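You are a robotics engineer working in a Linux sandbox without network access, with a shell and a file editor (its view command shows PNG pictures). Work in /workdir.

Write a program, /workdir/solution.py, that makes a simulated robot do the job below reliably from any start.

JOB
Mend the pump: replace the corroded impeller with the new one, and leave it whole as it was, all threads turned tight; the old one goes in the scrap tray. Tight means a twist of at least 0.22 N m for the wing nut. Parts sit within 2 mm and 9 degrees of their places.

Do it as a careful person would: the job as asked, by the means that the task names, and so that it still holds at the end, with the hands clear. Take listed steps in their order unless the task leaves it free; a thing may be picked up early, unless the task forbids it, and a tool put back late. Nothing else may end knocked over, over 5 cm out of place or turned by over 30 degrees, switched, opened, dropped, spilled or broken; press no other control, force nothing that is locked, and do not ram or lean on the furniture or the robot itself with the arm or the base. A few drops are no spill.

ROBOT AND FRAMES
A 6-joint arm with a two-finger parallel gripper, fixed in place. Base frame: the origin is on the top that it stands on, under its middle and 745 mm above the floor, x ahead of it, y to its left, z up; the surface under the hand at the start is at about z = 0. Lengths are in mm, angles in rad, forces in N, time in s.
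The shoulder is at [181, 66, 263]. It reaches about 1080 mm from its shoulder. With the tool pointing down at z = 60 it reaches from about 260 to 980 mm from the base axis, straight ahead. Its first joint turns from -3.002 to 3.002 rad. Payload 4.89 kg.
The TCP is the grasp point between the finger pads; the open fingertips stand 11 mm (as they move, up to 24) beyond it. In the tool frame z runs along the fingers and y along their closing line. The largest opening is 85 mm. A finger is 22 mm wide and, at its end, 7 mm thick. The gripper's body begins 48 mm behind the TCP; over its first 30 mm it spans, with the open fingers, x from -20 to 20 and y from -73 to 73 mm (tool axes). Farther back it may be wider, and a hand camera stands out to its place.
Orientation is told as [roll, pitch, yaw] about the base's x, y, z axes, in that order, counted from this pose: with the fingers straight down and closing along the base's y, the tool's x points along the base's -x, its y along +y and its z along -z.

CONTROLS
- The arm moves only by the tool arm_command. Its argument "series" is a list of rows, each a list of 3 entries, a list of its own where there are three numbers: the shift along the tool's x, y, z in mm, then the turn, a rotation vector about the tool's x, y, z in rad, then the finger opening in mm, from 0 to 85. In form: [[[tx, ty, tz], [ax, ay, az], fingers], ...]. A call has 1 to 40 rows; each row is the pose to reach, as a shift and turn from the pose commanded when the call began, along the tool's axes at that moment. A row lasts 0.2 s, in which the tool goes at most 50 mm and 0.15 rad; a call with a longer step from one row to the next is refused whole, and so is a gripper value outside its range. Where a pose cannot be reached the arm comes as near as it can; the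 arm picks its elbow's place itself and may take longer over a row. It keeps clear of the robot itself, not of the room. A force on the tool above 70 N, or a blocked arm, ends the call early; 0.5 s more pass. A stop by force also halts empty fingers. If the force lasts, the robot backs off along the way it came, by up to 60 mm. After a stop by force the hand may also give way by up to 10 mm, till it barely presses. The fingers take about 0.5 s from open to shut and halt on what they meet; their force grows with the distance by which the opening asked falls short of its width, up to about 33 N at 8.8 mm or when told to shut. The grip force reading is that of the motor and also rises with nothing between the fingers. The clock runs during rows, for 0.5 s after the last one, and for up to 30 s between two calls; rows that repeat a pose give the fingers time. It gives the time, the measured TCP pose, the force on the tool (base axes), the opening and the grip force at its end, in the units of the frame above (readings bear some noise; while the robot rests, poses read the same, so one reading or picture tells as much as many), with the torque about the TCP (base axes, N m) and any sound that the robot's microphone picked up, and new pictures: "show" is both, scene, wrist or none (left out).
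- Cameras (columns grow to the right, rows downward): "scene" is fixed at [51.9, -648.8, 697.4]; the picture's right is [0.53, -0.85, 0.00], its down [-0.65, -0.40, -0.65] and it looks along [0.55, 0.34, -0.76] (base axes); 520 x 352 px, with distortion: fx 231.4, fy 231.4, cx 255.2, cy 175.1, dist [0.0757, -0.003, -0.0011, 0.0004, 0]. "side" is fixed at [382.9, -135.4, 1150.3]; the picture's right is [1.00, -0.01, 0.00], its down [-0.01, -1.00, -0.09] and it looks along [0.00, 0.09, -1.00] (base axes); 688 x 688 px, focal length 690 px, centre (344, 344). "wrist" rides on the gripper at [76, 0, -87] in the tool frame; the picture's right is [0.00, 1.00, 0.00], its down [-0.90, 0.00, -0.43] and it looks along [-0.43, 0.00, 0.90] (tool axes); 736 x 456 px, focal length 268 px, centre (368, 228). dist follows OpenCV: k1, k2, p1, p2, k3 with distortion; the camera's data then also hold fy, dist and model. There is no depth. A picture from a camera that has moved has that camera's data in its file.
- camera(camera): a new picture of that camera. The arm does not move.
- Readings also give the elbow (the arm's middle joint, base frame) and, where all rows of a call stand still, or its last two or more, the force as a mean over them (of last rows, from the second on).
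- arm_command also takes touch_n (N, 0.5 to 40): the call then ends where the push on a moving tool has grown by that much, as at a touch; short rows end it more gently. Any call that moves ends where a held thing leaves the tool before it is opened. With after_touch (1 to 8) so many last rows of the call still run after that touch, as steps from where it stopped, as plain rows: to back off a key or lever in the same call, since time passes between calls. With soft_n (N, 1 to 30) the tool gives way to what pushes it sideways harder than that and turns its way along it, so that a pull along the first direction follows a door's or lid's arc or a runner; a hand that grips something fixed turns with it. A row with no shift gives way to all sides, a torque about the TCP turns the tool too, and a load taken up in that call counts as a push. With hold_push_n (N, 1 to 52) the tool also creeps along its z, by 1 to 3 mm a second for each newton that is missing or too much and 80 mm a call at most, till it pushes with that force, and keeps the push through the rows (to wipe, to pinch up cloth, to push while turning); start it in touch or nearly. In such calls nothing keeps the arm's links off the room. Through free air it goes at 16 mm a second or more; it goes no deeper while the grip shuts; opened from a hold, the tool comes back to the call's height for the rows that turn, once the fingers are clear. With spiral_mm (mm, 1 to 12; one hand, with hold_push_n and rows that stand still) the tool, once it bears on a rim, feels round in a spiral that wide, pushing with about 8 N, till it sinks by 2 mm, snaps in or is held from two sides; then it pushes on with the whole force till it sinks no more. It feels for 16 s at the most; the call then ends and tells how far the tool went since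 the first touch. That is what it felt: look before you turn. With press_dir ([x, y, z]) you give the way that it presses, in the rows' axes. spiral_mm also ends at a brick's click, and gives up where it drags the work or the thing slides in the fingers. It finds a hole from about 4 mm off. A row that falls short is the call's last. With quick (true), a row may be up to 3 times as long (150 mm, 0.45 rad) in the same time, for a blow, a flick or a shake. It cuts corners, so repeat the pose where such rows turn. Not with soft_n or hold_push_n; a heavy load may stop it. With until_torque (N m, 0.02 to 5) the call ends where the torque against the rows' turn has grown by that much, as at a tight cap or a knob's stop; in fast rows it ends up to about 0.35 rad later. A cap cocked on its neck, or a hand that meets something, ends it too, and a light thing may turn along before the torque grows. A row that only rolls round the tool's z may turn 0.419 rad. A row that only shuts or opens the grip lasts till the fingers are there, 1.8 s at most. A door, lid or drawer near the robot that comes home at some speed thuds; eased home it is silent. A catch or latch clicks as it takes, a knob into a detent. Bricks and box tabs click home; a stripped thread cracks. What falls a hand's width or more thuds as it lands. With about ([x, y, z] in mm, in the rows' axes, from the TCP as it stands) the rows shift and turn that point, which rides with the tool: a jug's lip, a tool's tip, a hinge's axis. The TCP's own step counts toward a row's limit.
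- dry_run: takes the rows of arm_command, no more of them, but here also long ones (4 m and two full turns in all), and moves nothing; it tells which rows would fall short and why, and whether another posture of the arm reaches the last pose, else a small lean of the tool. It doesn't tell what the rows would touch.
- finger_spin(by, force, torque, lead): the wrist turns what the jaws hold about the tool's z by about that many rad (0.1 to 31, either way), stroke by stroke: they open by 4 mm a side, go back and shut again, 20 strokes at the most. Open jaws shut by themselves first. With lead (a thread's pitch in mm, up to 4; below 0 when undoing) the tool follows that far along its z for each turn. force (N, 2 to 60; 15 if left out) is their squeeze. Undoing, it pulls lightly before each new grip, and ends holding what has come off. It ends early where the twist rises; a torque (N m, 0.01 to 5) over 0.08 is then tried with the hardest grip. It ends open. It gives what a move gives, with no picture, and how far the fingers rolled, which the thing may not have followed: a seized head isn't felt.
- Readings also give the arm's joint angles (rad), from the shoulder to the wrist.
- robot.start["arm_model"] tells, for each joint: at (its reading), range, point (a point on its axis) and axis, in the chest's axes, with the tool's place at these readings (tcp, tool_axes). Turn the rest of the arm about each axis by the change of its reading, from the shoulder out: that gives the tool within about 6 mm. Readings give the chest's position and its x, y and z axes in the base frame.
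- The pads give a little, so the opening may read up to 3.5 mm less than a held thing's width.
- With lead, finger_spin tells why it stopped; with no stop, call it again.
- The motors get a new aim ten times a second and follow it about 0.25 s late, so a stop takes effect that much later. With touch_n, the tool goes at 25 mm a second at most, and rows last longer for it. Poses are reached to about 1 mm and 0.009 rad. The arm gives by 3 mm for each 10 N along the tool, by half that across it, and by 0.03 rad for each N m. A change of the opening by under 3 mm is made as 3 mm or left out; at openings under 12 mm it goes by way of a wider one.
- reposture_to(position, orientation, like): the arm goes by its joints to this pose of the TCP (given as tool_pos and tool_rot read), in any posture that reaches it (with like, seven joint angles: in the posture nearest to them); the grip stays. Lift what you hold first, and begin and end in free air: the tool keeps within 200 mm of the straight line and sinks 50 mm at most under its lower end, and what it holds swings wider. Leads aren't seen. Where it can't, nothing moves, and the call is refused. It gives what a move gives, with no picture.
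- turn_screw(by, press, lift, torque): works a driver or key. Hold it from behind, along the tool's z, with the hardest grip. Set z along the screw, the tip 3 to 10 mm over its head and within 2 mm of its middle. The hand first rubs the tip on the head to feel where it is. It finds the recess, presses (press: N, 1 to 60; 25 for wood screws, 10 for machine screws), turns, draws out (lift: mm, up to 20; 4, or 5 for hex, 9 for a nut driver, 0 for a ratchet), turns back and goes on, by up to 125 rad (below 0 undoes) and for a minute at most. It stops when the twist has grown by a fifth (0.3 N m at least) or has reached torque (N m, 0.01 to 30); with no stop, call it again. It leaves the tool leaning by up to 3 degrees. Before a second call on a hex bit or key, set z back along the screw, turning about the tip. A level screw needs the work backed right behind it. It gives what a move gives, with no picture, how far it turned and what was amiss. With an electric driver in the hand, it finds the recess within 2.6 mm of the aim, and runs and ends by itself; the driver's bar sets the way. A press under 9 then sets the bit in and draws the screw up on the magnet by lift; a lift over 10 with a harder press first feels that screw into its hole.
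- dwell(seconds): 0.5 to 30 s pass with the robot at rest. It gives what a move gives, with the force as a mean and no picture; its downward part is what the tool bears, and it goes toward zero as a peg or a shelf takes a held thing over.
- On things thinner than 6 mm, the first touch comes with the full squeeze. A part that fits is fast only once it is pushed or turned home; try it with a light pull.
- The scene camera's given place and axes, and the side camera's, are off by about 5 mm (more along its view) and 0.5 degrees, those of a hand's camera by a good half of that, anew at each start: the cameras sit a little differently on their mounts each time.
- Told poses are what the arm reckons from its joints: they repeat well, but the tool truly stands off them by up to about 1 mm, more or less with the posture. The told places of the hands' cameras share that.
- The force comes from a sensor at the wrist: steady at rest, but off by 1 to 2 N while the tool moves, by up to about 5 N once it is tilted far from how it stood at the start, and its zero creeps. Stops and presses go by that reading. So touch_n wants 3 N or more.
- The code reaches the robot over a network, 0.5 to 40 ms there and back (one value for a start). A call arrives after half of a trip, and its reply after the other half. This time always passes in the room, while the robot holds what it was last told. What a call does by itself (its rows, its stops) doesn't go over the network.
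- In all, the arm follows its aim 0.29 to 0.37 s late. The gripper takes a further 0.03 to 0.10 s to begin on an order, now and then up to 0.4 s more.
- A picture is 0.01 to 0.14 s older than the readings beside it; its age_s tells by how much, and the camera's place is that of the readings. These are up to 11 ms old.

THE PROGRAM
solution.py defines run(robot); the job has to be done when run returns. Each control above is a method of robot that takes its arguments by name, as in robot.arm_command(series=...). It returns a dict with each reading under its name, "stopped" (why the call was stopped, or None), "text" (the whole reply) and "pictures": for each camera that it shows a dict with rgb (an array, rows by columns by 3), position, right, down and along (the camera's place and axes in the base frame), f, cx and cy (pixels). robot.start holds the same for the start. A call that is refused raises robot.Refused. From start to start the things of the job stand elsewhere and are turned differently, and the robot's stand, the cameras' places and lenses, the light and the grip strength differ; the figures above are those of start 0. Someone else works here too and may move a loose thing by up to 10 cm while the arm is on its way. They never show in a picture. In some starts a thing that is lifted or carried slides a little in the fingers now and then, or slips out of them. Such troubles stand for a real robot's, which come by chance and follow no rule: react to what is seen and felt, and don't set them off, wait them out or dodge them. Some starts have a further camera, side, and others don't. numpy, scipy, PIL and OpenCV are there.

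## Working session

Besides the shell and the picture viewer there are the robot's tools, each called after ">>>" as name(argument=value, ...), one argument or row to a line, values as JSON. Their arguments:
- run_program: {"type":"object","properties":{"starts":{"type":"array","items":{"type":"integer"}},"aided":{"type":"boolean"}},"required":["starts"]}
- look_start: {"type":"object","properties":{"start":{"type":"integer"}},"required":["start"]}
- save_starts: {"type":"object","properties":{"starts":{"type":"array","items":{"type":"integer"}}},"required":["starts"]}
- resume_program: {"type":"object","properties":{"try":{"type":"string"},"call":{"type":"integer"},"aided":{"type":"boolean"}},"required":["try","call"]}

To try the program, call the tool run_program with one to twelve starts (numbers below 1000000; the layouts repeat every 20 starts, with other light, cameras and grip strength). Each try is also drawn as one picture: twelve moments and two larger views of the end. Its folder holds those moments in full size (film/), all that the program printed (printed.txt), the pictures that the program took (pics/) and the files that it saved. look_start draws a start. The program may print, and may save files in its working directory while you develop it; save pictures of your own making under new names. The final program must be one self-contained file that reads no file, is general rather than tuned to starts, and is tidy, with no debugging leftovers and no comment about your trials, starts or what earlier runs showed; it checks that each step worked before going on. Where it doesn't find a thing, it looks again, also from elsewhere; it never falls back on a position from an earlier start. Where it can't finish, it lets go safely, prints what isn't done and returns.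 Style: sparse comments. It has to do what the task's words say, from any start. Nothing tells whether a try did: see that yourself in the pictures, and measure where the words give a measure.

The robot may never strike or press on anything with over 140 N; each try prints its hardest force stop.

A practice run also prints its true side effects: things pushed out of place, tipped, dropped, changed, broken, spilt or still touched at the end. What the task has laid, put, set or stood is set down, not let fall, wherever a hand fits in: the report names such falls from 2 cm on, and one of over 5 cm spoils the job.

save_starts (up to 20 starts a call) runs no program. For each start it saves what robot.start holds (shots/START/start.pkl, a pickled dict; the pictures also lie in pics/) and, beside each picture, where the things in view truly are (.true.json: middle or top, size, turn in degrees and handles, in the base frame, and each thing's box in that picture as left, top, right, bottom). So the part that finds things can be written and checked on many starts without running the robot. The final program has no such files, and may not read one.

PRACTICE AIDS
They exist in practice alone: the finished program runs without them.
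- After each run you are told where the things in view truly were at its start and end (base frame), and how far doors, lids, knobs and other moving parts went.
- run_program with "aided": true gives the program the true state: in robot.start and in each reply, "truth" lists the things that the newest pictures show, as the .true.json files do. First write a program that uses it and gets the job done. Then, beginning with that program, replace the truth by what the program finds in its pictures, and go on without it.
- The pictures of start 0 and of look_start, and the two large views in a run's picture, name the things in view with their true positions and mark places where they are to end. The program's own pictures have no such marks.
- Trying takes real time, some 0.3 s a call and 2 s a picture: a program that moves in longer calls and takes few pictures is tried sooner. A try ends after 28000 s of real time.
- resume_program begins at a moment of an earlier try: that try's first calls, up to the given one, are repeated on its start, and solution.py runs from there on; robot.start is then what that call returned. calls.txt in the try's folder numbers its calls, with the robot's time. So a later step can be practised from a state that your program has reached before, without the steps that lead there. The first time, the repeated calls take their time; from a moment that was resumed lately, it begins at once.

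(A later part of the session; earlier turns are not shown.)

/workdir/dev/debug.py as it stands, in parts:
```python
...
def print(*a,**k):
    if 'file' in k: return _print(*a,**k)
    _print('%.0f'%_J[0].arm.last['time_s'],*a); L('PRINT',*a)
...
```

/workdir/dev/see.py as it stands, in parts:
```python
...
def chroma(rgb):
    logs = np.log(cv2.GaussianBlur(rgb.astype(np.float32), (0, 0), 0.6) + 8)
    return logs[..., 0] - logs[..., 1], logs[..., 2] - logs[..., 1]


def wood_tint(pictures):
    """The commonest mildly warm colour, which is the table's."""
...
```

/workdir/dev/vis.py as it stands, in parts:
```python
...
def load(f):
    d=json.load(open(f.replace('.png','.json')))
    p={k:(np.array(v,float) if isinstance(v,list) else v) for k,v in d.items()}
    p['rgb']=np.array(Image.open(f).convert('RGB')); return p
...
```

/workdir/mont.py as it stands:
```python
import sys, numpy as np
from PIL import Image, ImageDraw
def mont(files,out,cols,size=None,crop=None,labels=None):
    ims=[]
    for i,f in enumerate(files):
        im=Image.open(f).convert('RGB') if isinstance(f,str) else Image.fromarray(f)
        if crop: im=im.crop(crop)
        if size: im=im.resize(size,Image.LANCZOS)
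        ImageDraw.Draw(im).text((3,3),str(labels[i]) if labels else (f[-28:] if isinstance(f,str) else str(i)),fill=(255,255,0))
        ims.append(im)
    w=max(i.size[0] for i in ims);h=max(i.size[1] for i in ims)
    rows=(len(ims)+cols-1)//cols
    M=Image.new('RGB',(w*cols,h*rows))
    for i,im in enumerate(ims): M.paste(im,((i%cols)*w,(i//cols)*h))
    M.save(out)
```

```bash
cd /workdir && cat dev/plan.py && cat dev/debug.py && cat dev/off.py && cat build.sh
```

```text
PUMP = [(0, 0, 90, 75, 0, 16), (0, 0, 65, 32, 0, 46), (0, 0, 0, 0, 53, 152), (0, -48, 24, 12, 0, 130),
        (0, 0, 71, 0, 11, 150), (68, 0, 0, 0, 3, 171), (-68, 0, 0, 0, 3, 171), (0, 0, 0, 0, 6, 175)]
BOLTS = np.array([(u, v, 20) for u in (-76, 76) for v in (-61, 61)], float)
PUMP += [(u, v, 0, 0, 7, 23) for u, v, _ in BOLTS]
COVER_SEAT, IMPELLER_SEAT, NUT_SEAT, STUD = 150.0, 152.0, 160.0, 68.0


class Bench:
    """What stands on the table, and how high."""

    CELL = 4

    def __init__(self, pump, things):
        self.pump, self.things = pump, things
        self.points = lattice(pump.pos, 700, self.CELL)
        self.table = self.bare = np.ones(self.points.shape[:2], bool)
        self.clutter = ~self.table

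    def chart(self, views):
        wood = np.max([view.read(view.wood, self.points) for view in views], 0) > 0.4
        labels, _ = ndimage.label(ndimage.binary_opening(ndimage.binary_closing(wood, iterations=2), iterations=2))
        wood = labels == np.bincount(labels[labels > 0], minlength=2).argmax()
        hull = cv2.convexHull(cv2.findNonZero(wood.astype(np.uint8)))
        self.table = cv2.fillConvexPoly(np.zeros(wood.shape, np.uint8), hull, 1) > 0
        self.bare = self.table & (wood | (self.top(self.points, 22) > 0))
        off_base = np.linalg.norm(self.points, axis=-1) > 300
        self.clutter = ndimage.binary_opening(self.table & ~self.bare & off_base, iterations=6)

    def lookup(self, chart, points):
        index = np.round((points[..., :2] - self.points[0, 0, :2]) / self.CELL).astype(int).clip(0, len(chart) - 1)
        return chart[index[..., 0], index[..., 1]]

    def top(self, points, margin=0.0, skip=None):
        """The height of whatever is known to stand within margin of each point."""
        top = np.zeros(points.shape[:-1])
        bodies = [(self.pump, PUMP)] + [(t.place, t.solids) for t in self.things if t is not skip and not t.lost]
        for place, solids in bodies:
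            flat = ((points - place.pos) @ rz(place.yaw))[..., :2]
            for x, y, half_x, half_y, radius, height in solids:
                beyond = np.linalg.norm((np.abs(flat - [x, y]) - [half_x, half_y]).clip(0), axis=-1)
                top = np.maximum(top, (beyond <= radius + margin) * (place.pos[2] + height))
        return top

    def shape(self, pose, load=None):
        points = hand_points(round(pose.grip if load is None else load.grip))
        if load is not None:
            points = np.vstack([points, load.in_hand(load.points)])
        return pose.pos + points @ pose.axes.T

    def rise(self, points, margin, skip=None):
        """How far the points would have to go up to be clear; below 0 if they are."""
        return float((self.top(points, margin, skip) - points[:, 2]).max())

    def crowding(self, points):
        return float((self.lookup(self.clutter, points) & (points[:, 2] < 280)).mean())

    def lifted(self, line, load):
        """The way along the line, raised over everything."""
        poses = line[:1]
        for a, b in zip(line, line[1:]):
            change = abs(b.yaw - a.yaw) + 2 * np.linalg.norm(b.lean - a.lean)
            n = max(1, math.ceil(max(apart(a.pos, b.pos) / 40, change / 0.45)))
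            poses += [a.toward(b, (i + 1) / n) for i in range(n)]
        floor = 55 if apart(line[0].pos, line[-1].pos) > 40 else 0
        heights = []
        for pose in poses:
            points = self.shape(pose, load)
            rise = max(self.rise(points, 14, load), floor - points[:, 2].min())
            if floor and self.crowding(points):
                rise = max(rise, 270 - points[:, 2].min())
            heights.append(pose.pos[2] + max(0, rise + 8))
        heights = ndimage.maximum_filter1d(heights, 3, mode="nearest")
        heights = np.minimum(np.maximum.accumulate(heights), np.maximum.accumulate(heights[::-1])[::-1])
        way = [pose.but(pos=at(pose.pos, z), grip=line[-1].grip) for pose, z in zip(poses, heights)]
        way[0] = way[0].but(grip=line[0].grip)
        return way + line[-1:]

    def spots(self, thing, near):
        """Free places on the table, the best first."""
        free = self.bare & (self.top(self.points, 0, thing) == 0)
        room = ndimage.distance_transform_edt(free) * self.CELL - thing.radius
        reach, from_pump, way = (np.linalg.norm((self.points - p)[..., :2], axis=-1) for p in (0, self.pump.pos, near))
        score = 200 + room.clip(0, 110 - 0.6 * thing.radius) + from_pump.clip(0, 240) * 0.8 - 0.25 * way
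        allowed = (room > 12) & (from_pump > 190) & (reach > 400) & (reach < 830)
        return [point for _, point in peaks(score * allowed, self.points, 0, 45, 12)]

    def block(self, point):
        self.bare = self.bare & (np.linalg.norm((self.points - point)[..., :2], axis=-1) > 30)

    def plausible(self, thing, place):
        alike = [t for t in self.things if type(t) is Nut is type(thing) and t is not thing and not t.lost]
        return -6 < place([0, 0, thing.middle])[2] < 240 and all(apart(t.centre, place.pos) > 12 for t in alike)

    def rested(self, thing, place, views):
        """The place, set exactly on the level that the thing lies on, if it lies on one."""
        low = place(getattr(thing, "points", np.zeros((1, 3))))[:, 2].min()
        level = min((0, 4, 16, COVER_SEAT, IMPELLER_SEAT), key=lambda z: abs(z - low) + 3 * (z == 4))
        if place.tilt < 0.16:
            place = Place(at(place([0, 0, thing.middle]), low), rz(place.yaw))
        if abs(level - low) < 4:
            place = Place(place.pos + (level - low) * UP, place.axes)
        return thing.refit(views, place) or place

    def hidden(self, point, eye, skip):
        sight = np.linspace(point, eye, 30)[3:]
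        return self.rise(sight, 6, skip) > 4

    def viewpoints(self, point, arm, skip):
        """Clear poses that show the point from close by, the best first."""
        poses = []
        for yaw in arm.yaws(point, 0, PI / 6):
            for back in (10, 76, 110):
                pose = Pose(point + back * heading(yaw) + 75 * UP, yaw, 85)
                pose = pose.raised(max(0, self.rise(self.shape(pose), 14) + 12))
                eye = pose.pos + pose.axes @ EYE
                cost = (np.linalg.norm(eye - point) + 300 * self.hidden(point, eye, skip)
                        + 10 * abs(yaw - arm.neutral(point)) + 1000 * bool(self.crowding(self.shape(pose))))
                poses.append((cost, pose, eye))
        return [(pose, eye) for _, pose, eye in sorted(poses, key=lambda p: p[0])]

    def candidates(self, thing, views):
        """Points where the views may show the thing, the likeliest first."""
        points = self.points + (self.top(self.points, 0, thing) + max(thing.middle, 6))[..., None] * UP
        score = ndimage.gaussian_filter(np.mean([thing.signs(view, points) for view in views], 0), 0.6)
        score *= self.table
        if isinstance(thing, Nut):
            others = [t.place.pos for t in self.things if isinstance(t, Nut) and t is not thing and not t.lost]
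            for point, radius in [(bolt, 11) for bolt in self.pump(BOLTS)] + [(p, 24) for p in others]:
                score *= np.linalg.norm((points - point)[..., :2], axis=-1) > radius
        return [point for _, point in peaks(score, points, 0.12, 2 * thing.radius, 6)]


def leaning(yaw, angle):
    """The lean about the closing line that lowers the camera's side by angle."""
    return -angle * heading(yaw + PI / 2)


LEANS = (-1.22, 0.61)


class Grasp:
    """A pose that grips a thing; it is kept relative to the thing, so that it can follow it."""

    def __init__(self, thing, pose, width, plain, low=False):
        self.thing, self.start, self.first = thing, thing.place, pose
        self.width, self.plain, self.low = width, plain, low

    @property
    def pose(self):
        now, first = self.thing.place, self.first
        twist = 0.0 if isinstance(self.thing, Impeller) else wrap(now.yaw - self.start.yaw, PI)
        shift = rz(twist) @ (first.pos - self.start([0, 0, self.thing.middle]))
        return first.but(pos=self.thing.centre + shift, yaw=first.yaw + twist, lean=rz(twist) @ first.lean)


def grasps(thing, arm, bench):
    """Clear grasps, the best first: plain ones, then those after which it has to be stood up anew."""
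    place, found = thing.place, []

    def offer(pose, width, cost, plain, slack=0.0):
        shut = bench.shape(pose.but(grip=width))
        rise = max(bench.rise(bench.shape(pose), 3, thing), bench.rise(shut, 1, thing)) + 0.7
        if rise <= slack:
            pose = pose.raised(max(rise, 0))
            cost += 0.15 * abs(pose.yaw - arm.neutral(pose.pos)) + 30 * bench.crowding(shut)
            cost += sum(0.25 * (bench.rise(shut[shut[:, 2] > pose.pos[2]], m, thing) > 0) for m in (6, 10, 16, 25))
            found.append((cost, Grasp(thing, pose, width, plain, rise > -1 and slack > 0)))

    if place.tilt < 0.1:
        period = PI / 8 if isinstance(thing, Impeller) else thing.period
        for yaw in arm.yaws(place.pos, place.yaw + thing.twist, period):
            odd = abs(wrap(yaw - place.yaw, PI / 2)) > 0.1
            offer(Pose(place([0, 0, thing.hold]), yaw, thing.opening), thing.width, 0.2 * odd, True)
    yield from (grasp for _, grasp in sorted(found, key=lambda f: f[0]))

    found, axis = [], place.axes[:, 2]
    for first_yaw, pinch, depth, width, best in thing.handles():
        for yaw in arm.yaws(pinch, first_yaw, PI):
            tilt = math.atan2(-axis @ heading(yaw), axis[2])
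            for lean in np.arange(LEANS[0] + 0.18, LEANS[1] + 0.01, 0.087):
                askew = tilt - lean
                left = abs(askew + np.clip(-askew, *LEANS))
                if abs(askew) < (0.45 if isinstance(thing, Round) else 2.3):
                    pose = Pose(pinch, yaw, width + (20 if width > 30 else 14), leaning(yaw, lean))
                    cost = 2 * abs(abs(askew) - best) + abs(lean) + 3 * (left > 0.42) + abs(axis @ pose.axes[:, 1])
                    offer(pose.backed(fingertip(width) - depth), width, cost + 0.3 * (width > 30), False, depth + 3)
    yield from (grasp for _, grasp in sorted(found, key=lambda f: f[0]))


def setdowns(thing, foot, arm, bench):
    """Clear poses that stand the held thing on foot, or lay it there if it can't be stood; the best first."""
    held, found = thing.in_hand, []
    askew = math.atan2(held.axes[0, 2], -held.axes[2, 2])
    lean = 0.0 if abs(askew) < 0.06 else float(np.clip(-askew, *LEANS))
    if abs(askew + lean) > 0.55:
        lean = float(np.clip(math.copysign(2.0, askew) - askew, *LEANS))
    for yaw in arm.yaws(foot, arm.neutral(foot), PI / 8):
        pose = Pose(foot, yaw, 0, leaning(yaw, lean))
        body = held.carried(pose)(thing.points)
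        pose = pose.but(pos=2 * foot - at(held.carried(pose)([0, 0, thing.middle]), body[:, 2].min()))
        hand = bench.shape(pose.but(grip=thing.grip + 14))
        if bench.rise(hand, 5, thing) < 1.5:
            middle = arm.neutral(foot) + (PI if lean < -0.6 else 0)
            cost = 0.3 * abs(wrap(yaw - middle)) + 30 * bench.crowding(hand)
            cost += sum(0.4 * (bench.rise(hand[hand[:, 2] > pose.pos[2]], m, thing) > 0) for m in (10, 20, 35))
            found.append((cost, pose))
    return [pose for _, pose in sorted(found, key=lambda f: f[0])]


# ---- dev logging (not part of the final program)
import json, sys, time, traceback, pickle
from PIL import Image
_log=open('log.txt','w'); _k=[0]; _J=[None]; _n=[0]
def L(*a): print('%6.1f #%d'%(_J[0].arm.last['time_s'] if _J[0] else 0,_n[0]),*a,file=_log,flush=True)
def _who(skip=('move','grip','settle','follow','go','view','persist','<lambda>','call','<listcomp>','<genexpr>','w','_who','look','reaches','plan')):
    return '/'.join([f.name for f in traceback.extract_stack() if f.name not in skip][-2:])
def P(p): return None if p is None else '%s y%.1f t%.0f'%(np.round(p.pos,1).tolist(),math.degrees(p.yaw),math.degrees(p.tilt))
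class Spy:
    def __init__(s,r): s.r=r; s.start=r.start; s.Refused=r.Refused
    def __getattr__(s,name):
        def call(**k):
            _n[0]+=1
            try: rep=getattr(s.r,name)(**k)
            except s.r.Refused as e: L('REFUSED',name,str(e)[:200]); raise
            if name=='dry_run':
                if 'would fall short' in rep: L('   dry',_who(),rep['would fall short'][:90])
                return rep
            tag=''
            if 'wrist' in (rep.get('pictures') or {}):
                p=rep['pictures']['wrist']; tag='d%03d_%s'%(_k[0],_who().split('/')[-1]); _k[0]+=1
                Image.fromarray(p['rgb']).save(tag+'.png',compress_level=1)
                d={a:(v.tolist() if hasattr(v,'tolist') else v) for a,v in p.items() if a!='rgb'}
                d.update(tool_pos=rep['tool_pos'],tool_rot=rep['tool_rot'],width=rep['width'],truth=json.dumps(rep.get('truth',[])))
                json.dump(d,open(tag+'.json','w'))
            L(_who(),len(k.get('series',[])),{a:v for a,v in k.items() if a not in('series','show')} or '',rep['tool_pos'],np.round(rep['tool_rot'],2).tolist(),'w',rep['width'],'F',rep.get('mean force',rep['ft_force']),'Tz',rep['torque'][2],(rep['stopped'] or '')[:70],rep.get('heard',''),'SHORT' if any(a.startswith('out of reach') for a in rep) else '',tag)
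            return rep
        return call
def _truth(thing,place):
    nm={'cover':'pump cover','scrap tray':'scrap tray inside'}.get(thing.name,'wing nut' if 'nut' in thing.name else thing.name)
    T=[o for o in _J[0].arm.last.get('truth',[]) if o['name']==nm]
    if not T or place is None: return ''
    o=min(T,key=lambda o:apart(o.get('centre',o.get('top')),place.pos)); q=np.array(o.get('centre',o.get('top')),float)
    if nm=='pump cover' and o['tilt']<20: q=q+rz(math.radians(o['yaw']))@[0,15,0]
    return 'TRUE %s y%s t%s'%(q.round(1).tolist(),o['yaw'],o.get('tilt'))
def _wrap(cls,name,fmt):
    f=getattr(cls,name)
    def w(*a,**k):
        t=time.process_time(); r=f(*a,**k); L('  >',name,fmt(a,r),'%.1fs'%(time.process_time()-t)); return r
    setattr(cls,name,w)
_fo=fit_outline
def fit_outline(*a,**k):
    r=_fo(*a,**k); L('  > outline',np.round(r[0],3).tolist(),'share %.2f'%r[1]); return r
_wrap(Nut,'match',lambda a,r:'%s %.2f'%(P(r[0]),r[1]))
for _c in (Nut,Round,Tray):
    for _m in ('refit','examine'): _wrap(_c,_m,lambda a,r:'%s %s %s'%(a[0].name,P(r),_truth(a[0],r or (a[2] if isinstance(a[2],Place) else Place(a[2],np.eye(3))))))
_wrap(Bench,'candidates',lambda a,r:'%s %s'%(a[1].name,np.round(r).tolist()))
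_wrap(Bench,'spots',lambda a,r:'%s %s'%(a[1].name,np.round(r)[:3].tolist()))
_wrap(Job,'hold',lambda a,r:'%s in hand %s'%(a[1].name,a[1].in_hand.pos.round(1)))
_wrap(Job,'gauge',lambda a,r:'%s in hand %s'%(a[1].name,a[1].in_hand.pos.round(1)))
_wrap(Job,'find_stroke',lambda a,r:'%.2f %.2f %.2f lean %s'%(a[1].least,a[1].low,a[1].high,a[1].lean.round(3)))
_co=Job.close_on
def _close_on(s,thing,g):
    L('  > grasp',thing.name,'plain' if g.plain else 'ODD','low' if g.low else '','w',g.width,'yaw %.2f lean %s'%(g.pose.yaw,g.pose.lean.round(2))); return _co(s,thing,g)
Job.close_on=_close_on
_sv=Job.survey
def _survey(s):
    _sv(s); pickle.dump(dict(tint=s.tint,mount=s.mount,c=s.bench.pump.pos,yaw=s.bench.pump.yaw),open('cal.pkl','wb'))
    b=s.bench; Image.fromarray((np.dstack([b.clutter,b.bare&(b.top(b.points)==0),b.table])*200).astype(np.uint8)).save('chart.png')
    L('  > pump',P(b.pump),_truth(s.cover,s.cover.place))
Job.survey=_survey
_in=Job.__init__
def _init(s,r): _in(s,r); _J[0]=s
Job.__init__=_init
_print=print
def print(*a,**k):
    if 'file' in k: return _print(*a,**k)
    _print('%.0f'%_J[0].arm.last['time_s'],*a); L('PRINT',*a)
_run=run
def run(robot):
    try: _run(Spy(robot))
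    except Exception: L(traceback.format_exc()); _print(traceback.format_exc()[-700:])
import sys,json,glob,time,os,pickle
sys.path.insert(0,'/workdir')
from PIL import Image
from mont import mont
for part in ('arm','see','parts','plan'):
    if os.path.exists('/workdir/dev/%s.py'%part): exec(open('/workdir/dev/%s.py'%part).read())
np.set_printoptions(precision=2,suppress=True,linewidth=200)
def pic(f):
    d=json.load(open(f.replace('.png','.json')))
    p={k:(np.array(v,float) if isinstance(v,list) else v) for k,v in d.items()}
    p['rgb']=np.array(Image.open(f).convert('RGB')); return p
def handof(p):
    A=Rotation.from_euler('xyz',p['tool_rot']).as_matrix(); y=math.atan2(A[1,0]-A[0,1],A[0,0]+A[1,1])
    return Pose(p['tool_pos'],y,p['width'],Rotation.from_matrix(A@rz(-y)).as_rotvec())
def files(R,*tags): return sorted(f for t in tags for f in glob.glob(R+'/d???_'+t+'.png'))
def things(p,name): return [o for o in json.loads(p['truth']) if o['name']==name]
def tplace(o):
    y=math.radians(o['yaw']); q=np.array(o.get('centre',o.get('top')),float)
    if o['name']=='pump cover': q=q+rz(y)@[0,15,0]
    if 'centre' in o: q[2]-=o['size'][2]/2
    return Place(q,rz(y))
RUNS=sorted(glob.glob('/workdir/runs/01[567]_*'))
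def mkview(f,cal):
    p=pic(f); return View(p,cal['tint'],cal['mount'],handof(p))
def loadcal(R): return pickle.load(open(R+'/cal.pkl','rb'))
def overlay(v,pts,scale=3,half=70,col=(255,0,255),img=None):
    uv=v.project(pts); c=np.round((uv.max(0)+uv.min(0))/2).astype(int)
    M=np.float32([[scale,0,-(c[0]-half)*scale],[0,scale,-(c[1]-half)*scale]])
    src=v.picture['rgb'] if img is None else np.repeat((img.clip(0,1)*255).astype(np.uint8)[...,None],3,2)
    im=cv2.warpAffine(src,M,(2*half*scale,)*2,flags=cv2.INTER_CUBIC)
    for q in uv: cv2.circle(im,tuple(np.round((q-c+half)*scale*16).astype(int)),12,col,-1,cv2.LINE_AA,4)
    return im
#!/bin/sh
cd /workdir/dev && cat arm.py see.py parts.py plan.py job.py "$@" > ../solution.py && python3 -c "import ast;ast.parse(open('/workdir/solution.py').read())" && wc -l ../solution.py
```

```bash
cd /workdir && sed -n 1,280p dev/job.py
```

```text
class Stud:
    """A stud, and the stroke of the wrist that the arm can make over it."""

    def __init__(self, foot, arm):
        self.foot, self.lean = foot, np.zeros(3)
        self.low, self.high = arm.neutral(foot) - PI / 2, arm.neutral(foot) + PI / 2
        self.least = self.low - 1.2

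    @property
    def opening(self):
        """A stroke of under half a turn leaves the wings askew to the next grip, which then turns them on."""
        return 17 + 22 * math.sin(PI - self.high + self.low)

    def pose(self, yaw, z, grip):
        return Pose(at(self.foot, z - 20), yaw, grip, self.lean).backed(20)

    def give_way(self, force):
        """A side force after a stroke shows that the wrist turned beside the stud."""
        self.foot = self.foot + 0.06 * at(force, 0).clip(-8, 8)

    def bears(self, nut):
        return nut.place.tilt < 0.1 and apart(nut.place.pos, self.foot) < 4 and nut.place.pos[2] > NUT_SEAT - 4

    def regrip(self, pose, yaw, z):
        way = [pose.but(grip=17), self.pose(pose.yaw, z + 16, 17), self.pose(yaw, z + 16, 17),
               self.pose(yaw, z + 16, self.opening), self.pose(yaw, z, self.opening), self.pose(yaw, z, 0)]
        return [p for p in way for _ in range(2)] + way[-1:]


class Job:
    TIGHT = 0.36

    def __init__(self, robot):
        self.robot, self.arm = robot, Arm(robot)
        self.tint, self.mount = wood_tint([robot.start["pictures"]["wrist"]]), np.zeros(6)
        self.nuts = [Nut("first wing nut"), Nut("second wing nut")]
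        self.cover, self.tray = Cover("cover"), Tray("scrap tray")
        self.old, self.new = Impeller("corroded impeller", "green"), Impeller("new impeller", "brass")
        self.things = self.nuts + [self.cover, self.tray, self.old, self.new]
        self.bench = Bench(Place([0, 0, -1000], np.eye(3)), self.things)
        self.held, self.studs, self.idle = None, [], 0.0

    # Moving and looking

    def move(self, *poses, **options):
        done = self.arm.move(*poses, **options)
        thing = self.held
        if thing and (self.arm.width < 0.7 * thing.grip or "left the tool" in (self.arm.last["stopped"] or "")):
            self.held = None
            self.robot.dwell(seconds=2)
            thing.place = Place(thing.in_hand.carried(self.arm.now).pos, np.eye(3))
            raise Missed(f"the {thing.name} slipped out")
        return done

    def plan(self, goal, *then):
        self.arm.trim()
        for line in self.arm.lines(goal):
            way = self.bench.lifted(line, self.held)
            if self.arm.reaches(*way, *then):
                return way
        return None

    def follow(self, way, show=None):
        if not self.move(way[0], *way[:-1], way[-2], way[-1], way[-1], step=35, show=show):
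            self.move(self.arm.cmd.raised(30))
            raise Missed("the way was blocked")

    def go(self, goal, show=None):
        way = self.plan(goal)
        if way is not None:
            self.follow(way, show)
        return way is not None

    def view(self):
        if "wrist" not in (self.arm.last.get("pictures") or {}):
            self.move(self.arm.cmd, show="wrist")
        return View(self.arm.last["pictures"]["wrist"], self.tint, self.mount, self.arm.now.but(grip=self.arm.width))

    def look(self, point, z, yaw, back=40):
        pose = Pose(at(point, z) + back * heading(yaw), yaw, 0 if self.held else 85)
        return [self.view()] if self.go(pose, "wrist") else []

    def look_round(self, point, z):
        middle = self.arm.neutral(point)
        turns = sorted((-1.9, 0, 1.9), reverse=self.arm.cmd.yaw > middle)
        return [view for d in turns for view in self.look(point, z, middle + d)]

    def look_closely(self, point, thing):
        views, eyes = [], []
        options = self.bench.viewpoints(point, self.arm, thing)
        for pose, eye in options[:24]:
            if len(views) < 2 and all(apart(eye, other) > 60 for other in eyes) and self.go(pose, "wrist"):
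                views.append(self.view())
                eyes.append(eye)
        return views

    # Finding things

    def pump_guesses(self):
        start = self.robot.start
        yield from find_pump([View(p, wood_tint([p]), hand=self.arm.cmd if name == "wrist" else None)
                              for name, p in start["pictures"].items()])
        for angle in (-0.7, -1.3, -0.1, 0.5):
            point = 520 * heading(angle)
            yield from find_pump(self.look(point, 450, self.arm.neutral(point)))[:1]

    def survey(self):
        for guess in self.pump_guesses():
            views = self.look(guess, 400, self.arm.neutral(guess))
            if views:
                self.tint = wood_tint([views[0].picture])
                score, top = find_ring(self.view(), at(guess, COVER_SEAT + 52), 90)
                if score > 0.2:
                    break
        else:
            raise Trouble("the pump wasn't found")
        wide, near = self.look_round(top, 400), []
        middle = self.arm.neutral(top)
        sign = 1 if self.arm.cmd.yaw > middle else -1
        for d, z, back in ((1.6, 260, 76), (0.8, 300, 6), (0, 240, 66), (-0.8, 300, 76), (-1.6, 260, 16)):
            near += self.look(top, z, middle + sign * d, back)
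        if len(wide) < 2 or len(near) < 3:
            raise Missed("the pump can't be seen from enough sides")
        self.mount, top, share = calibrate(wide + near, top)
        for view in wide + near:
            view.mount = self.mount
        cover = self.cover.rough(near + wide, at(top, COVER_SEAT))
        if share < 0.5 or cover is None:
            raise Missed("the cover wasn't made out")
        nuts = [nut.refit(near, Place(cover([u, 0, NUT_SEAT - COVER_SEAT]), np.eye(3)))
                for nut, u in zip(self.nuts, (STUD, -STUD))]
        if None in nuts or abs(apart(nuts[0].pos, nuts[1].pos) - 2 * STUD) > 4:
            raise Missed("the wing nuts weren't made out")

        pump = Place(at(top, 0), rz(bearing(nuts[0].pos - nuts[1].pos)))
        self.bench = Bench(pump, self.things)
        self.cover.seen(Place(pump([0, 0, COVER_SEAT]), pump.axes))
        self.old.seen(Place(pump([0, 0, IMPELLER_SEAT]), pump.axes))
        for nut, place in zip(self.nuts, nuts):
            nut.seen(place)
        self.studs = [Stud(place.pos, self.arm) for place in nuts]
        for thing in (self.tray, self.new):
            for point in self.bench.candidates(thing, wide):
                view = max(wide, key=lambda v: thing.signs(v, point[None])[0])
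                place = thing.refit([view], Place(at(point, 0), np.eye(3))) if point[2] < 40 else None
                if place is not None:
                    thing.seen(place)
                    break
        self.bench.chart(wide)
        for stud in self.studs:
            self.find_stroke(stud)

    def search(self, thing):
        pump = self.bench.pump
        centres = [pump.pos if thing.place is None else thing.place.pos]
        centres += [pump.pos + 240 * heading(a) for a in np.arange(6) * PI / 3]
        tried = []
        for centre in centres:
            if not self.bench.lookup(self.bench.table, centre):
                continue
            views = self.look_round(centre, 330)
            for point in self.bench.candidates(thing, views) if views else []:
                if all(np.linalg.norm(point - other) > 12 for other in tried):
                    tried.append(point)
                    close = self.look_closely(point, thing)
                    place = thing.examine(close, point) if len(close) == 2 else None
                    if place is not None and self.bench.plausible(thing, place):
                        thing.seen(self.bench.rested(thing, place, close))
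                        return
        raise Trouble(f"the {thing.name} wasn't found")

    def still_there(self, thing, slack):
        """Takes the thing's place from the newest picture; False if it has gone or moved by more than slack."""
        before, place = thing.place, thing.refit([self.view()], thing.place)
        if place is None:
            thing.lost = True
            return False
        thing.seen(place)
        moved = apart(place([0, 0, thing.middle]), before([0, 0, thing.middle]))
        turned = 0 if isinstance(thing, Impeller) else abs(wrap(place.yaw - before.yaw, PI))
        return moved < slack and turned < slack / 20

    # Taking and setting down

    def take(self, thing):
        """Grips the thing where it lies and lifts it clear; tells whether the grasp is the plain one."""
        if thing.lost:
            self.search(thing)
        for grasp in itertools.islice(grasps(thing, self.arm, self.bench), 14):
            way = self.plan(grasp.pose.backed(65), grasp.pose)
            if way is not None:
                break
        else:
            raise Trouble(f"the {thing.name} lies out of reach")
        self.follow(way, "wrist")
        there = self.still_there(thing, 12)
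        for back, slack in ((25, 3), (0, 2)):
            if there:
                pose = grasp.pose.backed(back).raised(4 * grasp.low)
                there = self.move(pose.backed(15), pose, pose, step=5, touch_n=5, show="wrist")
                there = self.still_there(thing, slack) and there
        if there:
            self.close_on(thing, grasp)
        if self.held is None:
            self.arm.grip(grasp.pose.grip)
            self.move(self.arm.cmd.backed(40))
            raise Missed(f"the {thing.name} wasn't where it had been seen")
        return grasp.plain

    def close_on(self, thing, grasp):
        pose = grasp.pose
        if grasp.low:
            if not self.move(pose.raised(3), pose.raised(-6), step=1, touch_n=3):
                growth = (fingertip(grasp.width) - fingertip(pose.grip)) * -pose.axes[2, 2]
                pose = pose.but(pos=at(pose.pos, self.arm.now.pos[2] + growth + 0.7))
        self.arm.settle(pose)
        width = self.arm.grip(0)
        if abs(width - grasp.width) < (2.5 if grasp.plain else 5):
            self.hold(thing, width)

    def hold(self, thing, width):
        """Notes how the thing sits in the hand: the pads centre it and set it square to their closing line."""
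        place = thing.place.within(self.arm.now)
        axis = place.axes[:, 2]
        square_on = turn(np.cross(axis, axis * [1, 0, 1]) / np.linalg.norm(axis * [1, 0, 1]))
        centre = place([0, 0, thing.middle]) * [1, 0, 1]
        thing.in_hand = Place(centre - thing.middle * square_on @ axis, square_on @ place.axes)
        thing.grip, thing.lost, self.held = width, True, thing

    def lift(self):
        self.move(self.arm.cmd.raised(25 if self.arm.cmd.pos[2] > 150 else 10), step=6)

    def release(self):
        thing, self.held = self.held, None
        place = thing.in_hand.carried(self.arm.now)
        self.arm.grip(min(85, thing.grip + 18))
        return place

    def set_down(self, foot):
        """Sets the held thing down on foot; False if no pose there can be reached."""
        thing = self.held
        for pose in setdowns(thing, foot, self.arm, self.bench)[:5]:
            way = self.plan(pose.raised(16), pose)
            if way is not None:
                break
        else:
            return False
        self.follow(way)
        self.move(pose.raised(-5), step=2, touch_n=3)
        if self.arm.now.pos[2] > pose.pos[2] + 10:
            self.move(pose.raised(45))
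            self.bench.block(foot)
            raise Missed(f"something is in the way of the {thing.name}")
        place = self.release()
        if place.tilt < 0.55:
            thing.seen(Place(at(place.pos, foot[2]), rz(place.yaw)))
        else:
            thing.place = place
        self.move(self.arm.cmd.backed(35), self.arm.cmd.backed(35), step=8)
        return True

    def park(self):
        thing = self.held
        if not any(self.set_down(spot) for spot in self.bench.spots(thing, self.arm.cmd.pos)):
            raise Trouble(f"there is no room for the {thing.name}")

    def fetch(self, thing):
        """Ends with the thing lifted in the plain grasp."""
        for _ in range(4):
            if self.held:
                self.park()
            plain = self.take(thing)
            self.lift()
            if plain:
                return
        raise Missed(f"the {thing.name} couldn't be stood up")

    # The threads
```

```bash
cd /workdir && sed -n 280,545p dev/job.py
```

```text
    # The threads

    def find_stroke(self, stud):
        """Close to its own shoulder the arm may have to lean a little and make do with shorter strokes."""
        z = stud.foot[2] + Nut.hold
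        ends = [stud.pose(stud.low, z, 17), stud.pose(stud.high, z, 17), stud.pose(stud.high, z + 24, 17)]
        if self.plan(stud.pose(stud.low, z + 24, 17), *ends):
            if not self.plan(ends[0].raised(24), ends[0], stud.pose(stud.least, z, 0)):
                stud.least = stud.low
            return
        middle, pump = self.arm.neutral(stud.foot), self.bench.pump.pos
        self.go(Pose(at(2 * pump - stud.foot, 280), middle, 17))
        yaws = middle + np.linspace(-self.arm.ROLL, self.arm.ROLL, 27)
        for lean in (0, 0.03, 0.06, 0.09):
            stud.lean = lean * heading(bearing(stud.foot - self.arm.pivot) + PI / 2)
            clear = [self.arm.reaches(self.arm.cmd.but(yaw=y), stud.pose(y, z + 30, 34), stud.pose(y, z, 34))
                     for y in yaws]
            runs, count = ndimage.label(clear)
            run = max((yaws[runs == i + 1] for i in range(count)), key=len, default=yaws[:1])
            if run[-1] - run[0] > 2.2:
                stud.low, stud.high = run[0], min(run[-1], run[0] + PI)
                stud.least = stud.low
                return
        raise Trouble("the arm can't turn a wing nut there")

    def over_nut(self, nut, stud):
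        """Hovers over a nut on its stud and takes its place from there; gives the yaw for gripping it."""
        for _ in range(2):
            yaw = stud.low + (nut.place.yaw - stud.low) % PI
            yaw = yaw if yaw < stud.high else stud.low
            if not self.go(stud.pose(yaw, nut.place.pos[2] + 62, stud.opening), "wrist"):
                raise Trouble(f"the {nut.name} is out of reach")
            if self.still_there(nut, 1.5):
                return yaw
        raise Missed(f"the {nut.name} isn't on its stud")

    def caught(self, pose):
        """A light pull from the pose tells whether the thread holds the nut."""
        self.move(*[pose.raised(4.5)] * 3)
        return self.arm.force[2] < self.idle - 5

    def unscrew(self, nut, stud):
        yaw = self.over_nut(nut, stud)
        stud.foot = at(nut.place.pos, NUT_SEAT)
        z, self.idle = nut.place.pos[2] + nut.hold, self.arm.force[2]
        self.arm.settle(stud.pose(yaw, z + 20, stud.opening))
        way = [stud.pose(yaw, z, 0)] * 3
        if self.move(stud.pose(yaw, z, stud.opening), step=5, touch_n=6):
            for _ in range(26):
                z += (stud.high - yaw) / (2 * PI)
                self.arm.move(*way, stud.pose(stud.high, z, 0), *[stud.pose(stud.high, z + 2.5, 0)] * 3)
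                if not 2 < self.arm.width < 8:
                    break
                stud.give_way(self.arm.force)
                if self.arm.force[2] > self.idle - 2.5 and not self.caught(stud.pose(stud.high, z, 0)):
                    nut.place = Place(self.arm.now.backed(-nut.hold).pos, rz(self.arm.now.yaw))
                    return self.hold(nut, self.arm.width)
                way, yaw = stud.regrip(self.arm.cmd, stud.low, z), stud.high - PI
        self.arm.grip(20)
        self.move(self.arm.cmd.raised(30))
        nut.lost = True
        raise Missed(f"the {nut.name} didn't come off")

    def take_off(self, nut, stud):
        if self.held is None:
            if nut.lost:
                self.search(nut)
            if stud.bears(nut):
                self.unscrew(nut, stud)
            else:
                self.take(nut)
            self.lift()
        self.park()

    def start_thread(self, nut, stud):
        self.fetch(nut)
        offset = nut.in_hand.pos * [1, 0, 0]

        def holding(yaw, z):
            pose = stud.pose(yaw, z, 0)
            return pose.but(pos=pose.pos - pose.axes @ offset)

        tip = stud.foot[2] + 11 + nut.hold
        if not self.go(holding(stud.high, tip + 12)):
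            raise Trouble("the stud is out of reach")
        for spiral in (4, 6):
            self.arm.settle(holding(stud.high, tip + 7))
            self.idle = self.arm.force[2]
            self.move(self.arm.cmd, self.arm.cmd, hold_push_n=8, spiral_mm=spiral)
            now = self.arm.now
            if "two sides" in (self.arm.last["stopped"] or "") and tip - 8 < now.pos[2] < tip + 3:
                offset = offset if apart(now.pos, holding(stud.high, tip).pos) < 1 else (
                    (stud.pose(stud.high, now.pos[2], 0).pos - now.pos) @ now.axes * [1, 1, 0])
                z = now.pos[2] - 0.7
                self.move(holding(stud.high, z), holding(stud.low, z - 0.5))
                if self.caught(holding(stud.low, z)):
                    self.held = None
                    nut.seen(Place(stud.foot + 5.2 * UP, rz(stud.low)))
                    return
            self.move(self.arm.cmd.but(pos=at(self.arm.cmd.pos, tip + 12)), step=6)
        raise Missed(f"the {nut.name} didn't catch its thread")

    def tighten(self, nut, stud):
        z, snug = nut.place.pos[2] + nut.hold, False
        seat = stud.foot[2] + nut.hold
        for _ in range(22):
            self.arm.move(*stud.regrip(self.arm.cmd, stud.high, z))
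            if self.arm.width < 2:
                raise Trouble(f"the {nut.name} has left its stud")
            z = max(z - 0.5, seat)
            snug = snug or self.arm.last["torque"][2] > 0.15 or not self.arm.move(
                self.arm.cmd, stud.pose(stud.low, z, 0), until_torque=0.15)
            while snug and self.arm.cmd.yaw > stud.least + 0.01:
                pose = stud.pose(max(stud.least, self.arm.cmd.yaw - 0.07), z, 0)
                self.arm.move(pose, pose)
                if self.arm.last["torque"][2] > self.TIGHT:
                    self.arm.grip(20)
                    self.move(*[stud.pose(self.arm.cmd.yaw, seat + 26, 20)] * 2, show="wrist")
                    nut.seen(Place(stud.foot, rz(self.arm.cmd.yaw)))
                    if not self.still_there(nut, 2.5):
                        raise Trouble(f"the {nut.name} is tight but not down on the cover")
                    return
        raise Trouble(f"the {nut.name} didn't get tight")

    # The parts

    def lift_cover(self):
        if self.held is None:
            on_pump = not self.cover.lost and self.cover.place.pos[2] > 100
            self.take(self.cover)
            if on_pump and self.cover.period < 2 * PI:
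                self.cover.twist = PI * round(wrap(self.arm.cmd.yaw - self.cover.place.yaw) / PI)
                self.cover.period = 2 * PI
            self.lift()
        self.park()

    def scrap(self):
        old, tray = self.old, self.tray
        if self.held is None:
            if tray.lost:
                self.search(tray)
            self.take(old)
            self.lift()
        for _ in range(4):
            yaw = self.arm.neutral(tray.place.pos)
            if self.look(tray.place.pos, 130, yaw, 60) and self.still_there(tray, 6) or tray.lost:
                break
        if tray.lost:
            self.park()
            raise Missed("the scrap tray has gone")
        if not self.set_down(tray.place([0, 0, 4])):
            raise Trouble("the scrap tray is out of reach")
        self.move(*[self.arm.cmd.raised(40)] * 2, show="wrist")
        if not (self.still_there(tray, 100) and self.still_there(old, 30) and self.scrapped()):
            raise Missed("the corroded impeller isn't in the tray")

    def scrapped(self):
        return bool((np.abs(self.tray.place.local(self.old.place.pos)[:2]) < [26, 36]).all())

    def gauge(self, thing):
        """Takes the held thing's place in the hand from the newest picture."""
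        now = self.arm.now
        freedom = np.array(thing.play)
        guess = thing.in_hand

        def project(x, view, points):
            return view.project(guess.nudged(x).carried(now)(points))
        change, share = fit_outline([self.view()], thing.edges, project, freedom, (10, 5, 3, 2))
        if share < thing.least:
            raise Missed(f"the {thing.name} has shifted in the fingers")
        thing.in_hand = guess.nudged(change)

    def fit(self, thing, z, symmetry, push):
        """Puts the thing on its seat at height z on the pump."""
        self.fetch(thing)
        seat = Place(self.bench.pump([0, 0, z]), self.bench.pump.axes)

        def seated(yaw):
            yaw += wrap(seat.yaw - thing.in_hand.carried(Pose(seat.pos, yaw, 0)).yaw, symmetry)
            return Pose(seat.pos - attitude(yaw, np.zeros(3)) @ thing.in_hand.pos, yaw, 0)

        middle = self.arm.neutral(seat.pos)
        for yaw in sorted(self.arm.yaws(seat.pos, seated(middle).yaw, symmetry), key=lambda y: abs(y - middle)):
            way = self.plan(seated(yaw).raised(32), seated(yaw))
            if way is not None:
                break
        else:
            raise Trouble(f"the {thing.name} can't be brought to its seat")
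        self.follow(way, "wrist")
        for _ in range(3):
            self.gauge(thing)
            pose = seated(yaw)
            self.arm.settle(pose.raised(28))
            self.move(pose.raised(-6), step=2, touch_n=push)
            if 12 < self.arm.now.pos[2] - pose.pos[2] < 26:
                self.move(self.arm.cmd, self.arm.cmd, hold_push_n=10, spiral_mm=3)
            if 1.5 < self.arm.now.pos[2] - pose.pos[2] < 12:
                self.move(self.arm.cmd.but(pos=at(self.arm.cmd.pos, pose.pos[2] - 6)), step=1, touch_n=15)
            if self.arm.now.pos[2] - pose.pos[2] < 4:
                break
            self.move(pose.but(pos=at(self.arm.now.pos, pose.pos[2] + 32)), *[pose.raised(32)] * 2, step=6,
                      show="wrist")
        else:
            raise Missed(f"the {thing.name} didn't go home")
        self.release()
        thing.seen(seat)
        self.move(*[self.arm.cmd.raised(36)] * 2, step=10, show="wrist")
        if not self.still_there(thing, 2):
            thing.lost = True
            raise Missed(f"the {thing.name} doesn't sit right")

    # The whole

    def persist(self, step, *args):
        for _ in range(8):
            try:
                return step(*args)
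            except Missed as miss:
                print("Trying again:", miss)
                reason = miss
        raise Trouble(reason)

    def screw_on(self, nut, stud):
        self.persist(self.start_thread, nut, stud)
        self.tighten(nut, stud)

    def steps(self):
        yield "finding the pump", lambda: self.persist(self.survey)
        for i, nut in enumerate(self.nuts):
            yield f"taking off the {nut.name}", lambda i=i: self.persist(self.take_off, self.nuts[i], self.studs[i])
        yield "lifting off the cover", lambda: self.persist(self.lift_cover)
        yield "scrapping the corroded impeller", lambda: self.persist(self.scrap)
        yield "fitting the new impeller", lambda: self.persist(self.fit, self.new, IMPELLER_SEAT, PI / 2, 4)
        yield "fitting the cover", lambda: self.persist(self.fit, self.cover, COVER_SEAT, 2 * PI, 6)
        for i, nut in list(enumerate(self.nuts))[::-1]:
            yield f"screwing on the {nut.name}", lambda i=i: self.screw_on(self.nuts[i], self.studs[i])

    def withdraw(self):
        try:
            if self.held:
                self.park()
        except (Missed, Trouble):
            if self.held:
                self.arm.move(self.arm.cmd.but(pos=at(self.arm.cmd.pos, 20)), step=3, touch_n=3)
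        self.held = None
        self.arm.grip(min(85, self.arm.width + 18))
        self.arm.move(self.arm.cmd.backed(30), self.arm.cmd.but(pos=at(self.arm.cmd.backed(30).pos, 330)))


def run(robot):
    job = Job(robot)
    steps = list(job.steps())
    for i, (_, step) in enumerate(steps):
        try:
            step()
        except (Trouble, Missed, robot.Refused) as trouble:
            print(f"Stopped: {trouble}. Not done: {', '.join(name for name, _ in steps[i:])}.")
            break
    else:
        print("The pump is mended.")
    job.withdraw()
```

```bash
cd /workdir && ls runs/019_start12 | head -40; ls shots | tr '\n' ' '; cat > dev/t6.py <<'E'
from off import *
for s in sorted(os.listdir('/workdir/shots'),key=int):
    d=pickle.load(open('/workdir/shots/%s/start.pkl'%s,'rb'))
    out=[]
    for n,p in d['pictures'].items():
        a,b=chroma(p['rgb'])
        counts,ea,eb=np.histogram2d(a.ravel(),b.ravel(),100,[[-0.4,0.6],[-0.6,0.4]])
        c=ndimage.gaussian_filter(counts,1.5)
        pk=(c==ndimage.maximum_filter(c,7))&(c>c.max()*0.08)
        L=sorted([(-c[i,j],round(ea[i]+.005,2),round(eb[j]+.005,2)) for i,j in zip(*np.nonzero(pk))])[:3]
        out.append('%s %s %s'%(n,np.round(wood_tint([p]),2),[(float(x[1]),float(x[2])) for x in L]))
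    print(s,' | '.join(out))
E
cd dev && python3 t6.py
```

```text
calls.txt
d000_survey.json
d000_survey.png
d001_look_round.json
d001_look_round.png
d002_look_round.json
d002_look_round.png
d003_look_round.json
d003_look_round.png
d004_survey.json
d004_survey.png
d005_survey.json
d005_survey.png
d006_survey.json
d006_survey.png
d007_survey.json
d007_survey.png
d008_survey.json
d008_survey.png
d009_survey.json
d009_survey.png
d010_look_round.json
d010_look_round.png
d011_look_round.json
d011_look_round.png
d012_look_round.json
d012_look_round.png
d013_survey.json
d013_survey.png
d014_survey.json
d014_survey.png
d015_survey.json
d015_survey.png
d016_survey.json
d016_survey.png
d017_survey.json
d017_survey.png
d018_survey.json
d018_survey.png
d019_look_round.json
0 1 10 11 12 13 14 15 16 17 18 19 2 3 4 5 6 7 8 9 0 scene [ 0.06 -0.24] [(-0.14, 0.1), (-0.03, -0.05)] | wrist [ 0.14 -0.12] [(0.15, -0.12), (0.02, 0.03)] | side [ 0.1  -0.12] [(0.1, -0.12), (-0.01, 0.03)]
1 scene [ 0.12 -0.15] [(-0.01, 0.04), (0.12, -0.14)] | wrist [ 0.12 -0.16] [(0.12, -0.15), (0.02, -0.01)] | side [ 0.13 -0.15] [(0.14, -0.14), (0.0, 0.0)]
2 scene [ 0.14 -0.16] [(0.02, -0.02), (0.15, -0.16)] | wrist [ 0.11 -0.16] [(-0.01, 0.0), (0.12, -0.15)] | side [ 0.16 -0.16] [(0.04, -0.01), (0.17, -0.15)]
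3 scene [ 0.12 -0.12] [(0.0, 0.03), (0.12, -0.12)] | wrist [ 0.13 -0.14] [(0.14, -0.13), (0.02, 0.0)] | side [ 0.12 -0.14] [(0.12, -0.13), (0.0, 0.02)]
4 scene [ 0.07 -0.11] [(-0.04, 0.05), (0.08, -0.09)] | wrist [ 0.09 -0.1 ] [(-0.01, 0.05), (0.09, -0.09)] | side [ 0.12 -0.24] [(-0.06, 0.09), (0.04, -0.07)]
5 scene [ 0.12 -0.18] [(0.02, -0.03), (0.12, -0.18)] | wrist [ 0.11 -0.18] [(0.12, -0.18), (0.0, -0.02), (0.02, -0.08)] | side [ 0.15 -0.2 ] [(0.16, -0.19), (0.03, -0.02), (0.04, -0.1)]
6 scene [ 0.09 -0.12] [(-0.03, 0.05), (0.09, -0.12)] | wrist [ 0.12 -0.15] [(0.0, 0.02), (0.12, -0.14)] | side [ 0.13 -0.15] [(0.14, -0.14), (0.0, 0.02)]
7 scene [ 0.12 -0.16] [(0.0, 0.0), (0.12, -0.15)] | wrist [ 0.14 -0.16] [(0.15, -0.15), (0.03, -0.01)] | side [ 0.1  -0.14] [(0.1, -0.13), (-0.01, 0.0)]
8 scene [ 0.08 -0.11] [(-0.04, 0.06), (0.08, -0.1)] | wrist [ 0.12 -0.12] [(0.02, 0.03), (0.12, -0.12)] | side [ 0.12 -0.12] [(0.12, -0.12), (0.0, 0.06)]
9 scene [ 0.13 -0.18] [(0.02, -0.02), (0.14, -0.18)] | wrist [ 0.15 -0.18] [(0.16, -0.18), (0.04, -0.03)] | side [ 0.18 -0.22] [(0.18, -0.21), (0.05, -0.03)]
10 scene [ 0.08 -0.1 ] [(-0.04, 0.06), (0.08, -0.08)] | wrist [ 0.13 -0.14] [(0.02, 0.04), (0.14, -0.13), (0.03, -0.05)] | side [ 0.14 -0.14] [(0.15, -0.13), (0.02, 0.04)]
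11 scene [ 0.13 -0.2 ] [(0.02, -0.04), (0.14, -0.19)] | wrist [ 0.14 -0.16] [(0.03, -0.01), (0.15, -0.15)] | side [ 0.12 -0.14] [(0.12, -0.13), (0.0, 0.02)]
12 scene [ 0.12 -0.12] [(0.0, 0.05), (0.12, -0.12)] | wrist [ 0.14 -0.26] [(-0.04, 0.08), (0.05, -0.07)] | side [ 0.09 -0.2 ] [(0.02, 0.02), (-0.1, 0.17)]
13 scene [ 0.11 -0.09] [(-0.01, 0.08), (0.12, -0.08)] | wrist [ 0.14 -0.12] [(0.15, -0.12), (0.03, 0.04)] | side [ 0.18 -0.27] [(-0.04, 0.09), (0.08, -0.05)]
14 scene [ 0.13 -0.16] [(0.0, 0.02), (0.14, -0.16), (-0.04, 0.14)] | wrist [ 0.14 -0.22] [(0.15, -0.21), (0.02, -0.04)] | side [ 0.09 -0.14] [(0.09, -0.13), (-0.04, 0.05)]
15 scene [ 0.14 -0.16] [(0.02, -0.01), (0.15, -0.15)] | wrist [ 0.2 -0.2] [(0.2, -0.19), (0.09, -0.04)] | side [ 0.13 -0.16] [(0.0, 0.02), (0.14, -0.15)]
16 scene [ 0.11 -0.14] [(-0.01, 0.03), (0.12, -0.13)] | wrist [ 0.13 -0.16] [(0.0, 0.03), (0.14, -0.15)] | side [ 0.11 -0.15] [(0.12, -0.14), (-0.02, 0.04)]
17 scene [ 0.15 -0.15] [(0.03, 0.02), (0.16, -0.14)] | wrist [ 0.14 -0.16] [(0.02, 0.02), (0.15, -0.15)] | side [ 0.14 -0.12] [(0.15, -0.12), (0.02, 0.05), (-0.3, 0.18)]
18 scene [ 0.18 -0.2 ] [(0.06, -0.03), (0.18, -0.19)] | wrist [ 0.18 -0.2 ] [(0.18, -0.19), (0.08, -0.04)] | side [ 0.18 -0.2 ] [(0.18, -0.2), (0.06, -0.04)]
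19 scene [ 0.12 -0.14] [(0.02, 0.02), (0.12, -0.13), (-0.32, 0.18)] | wrist [ 0.1  -0.12] [(-0.01, 0.04), (0.1, -0.12)] | side [ 0.08 -0.14] [(-0.03, 0.02), (0.08, -0.13)]
```

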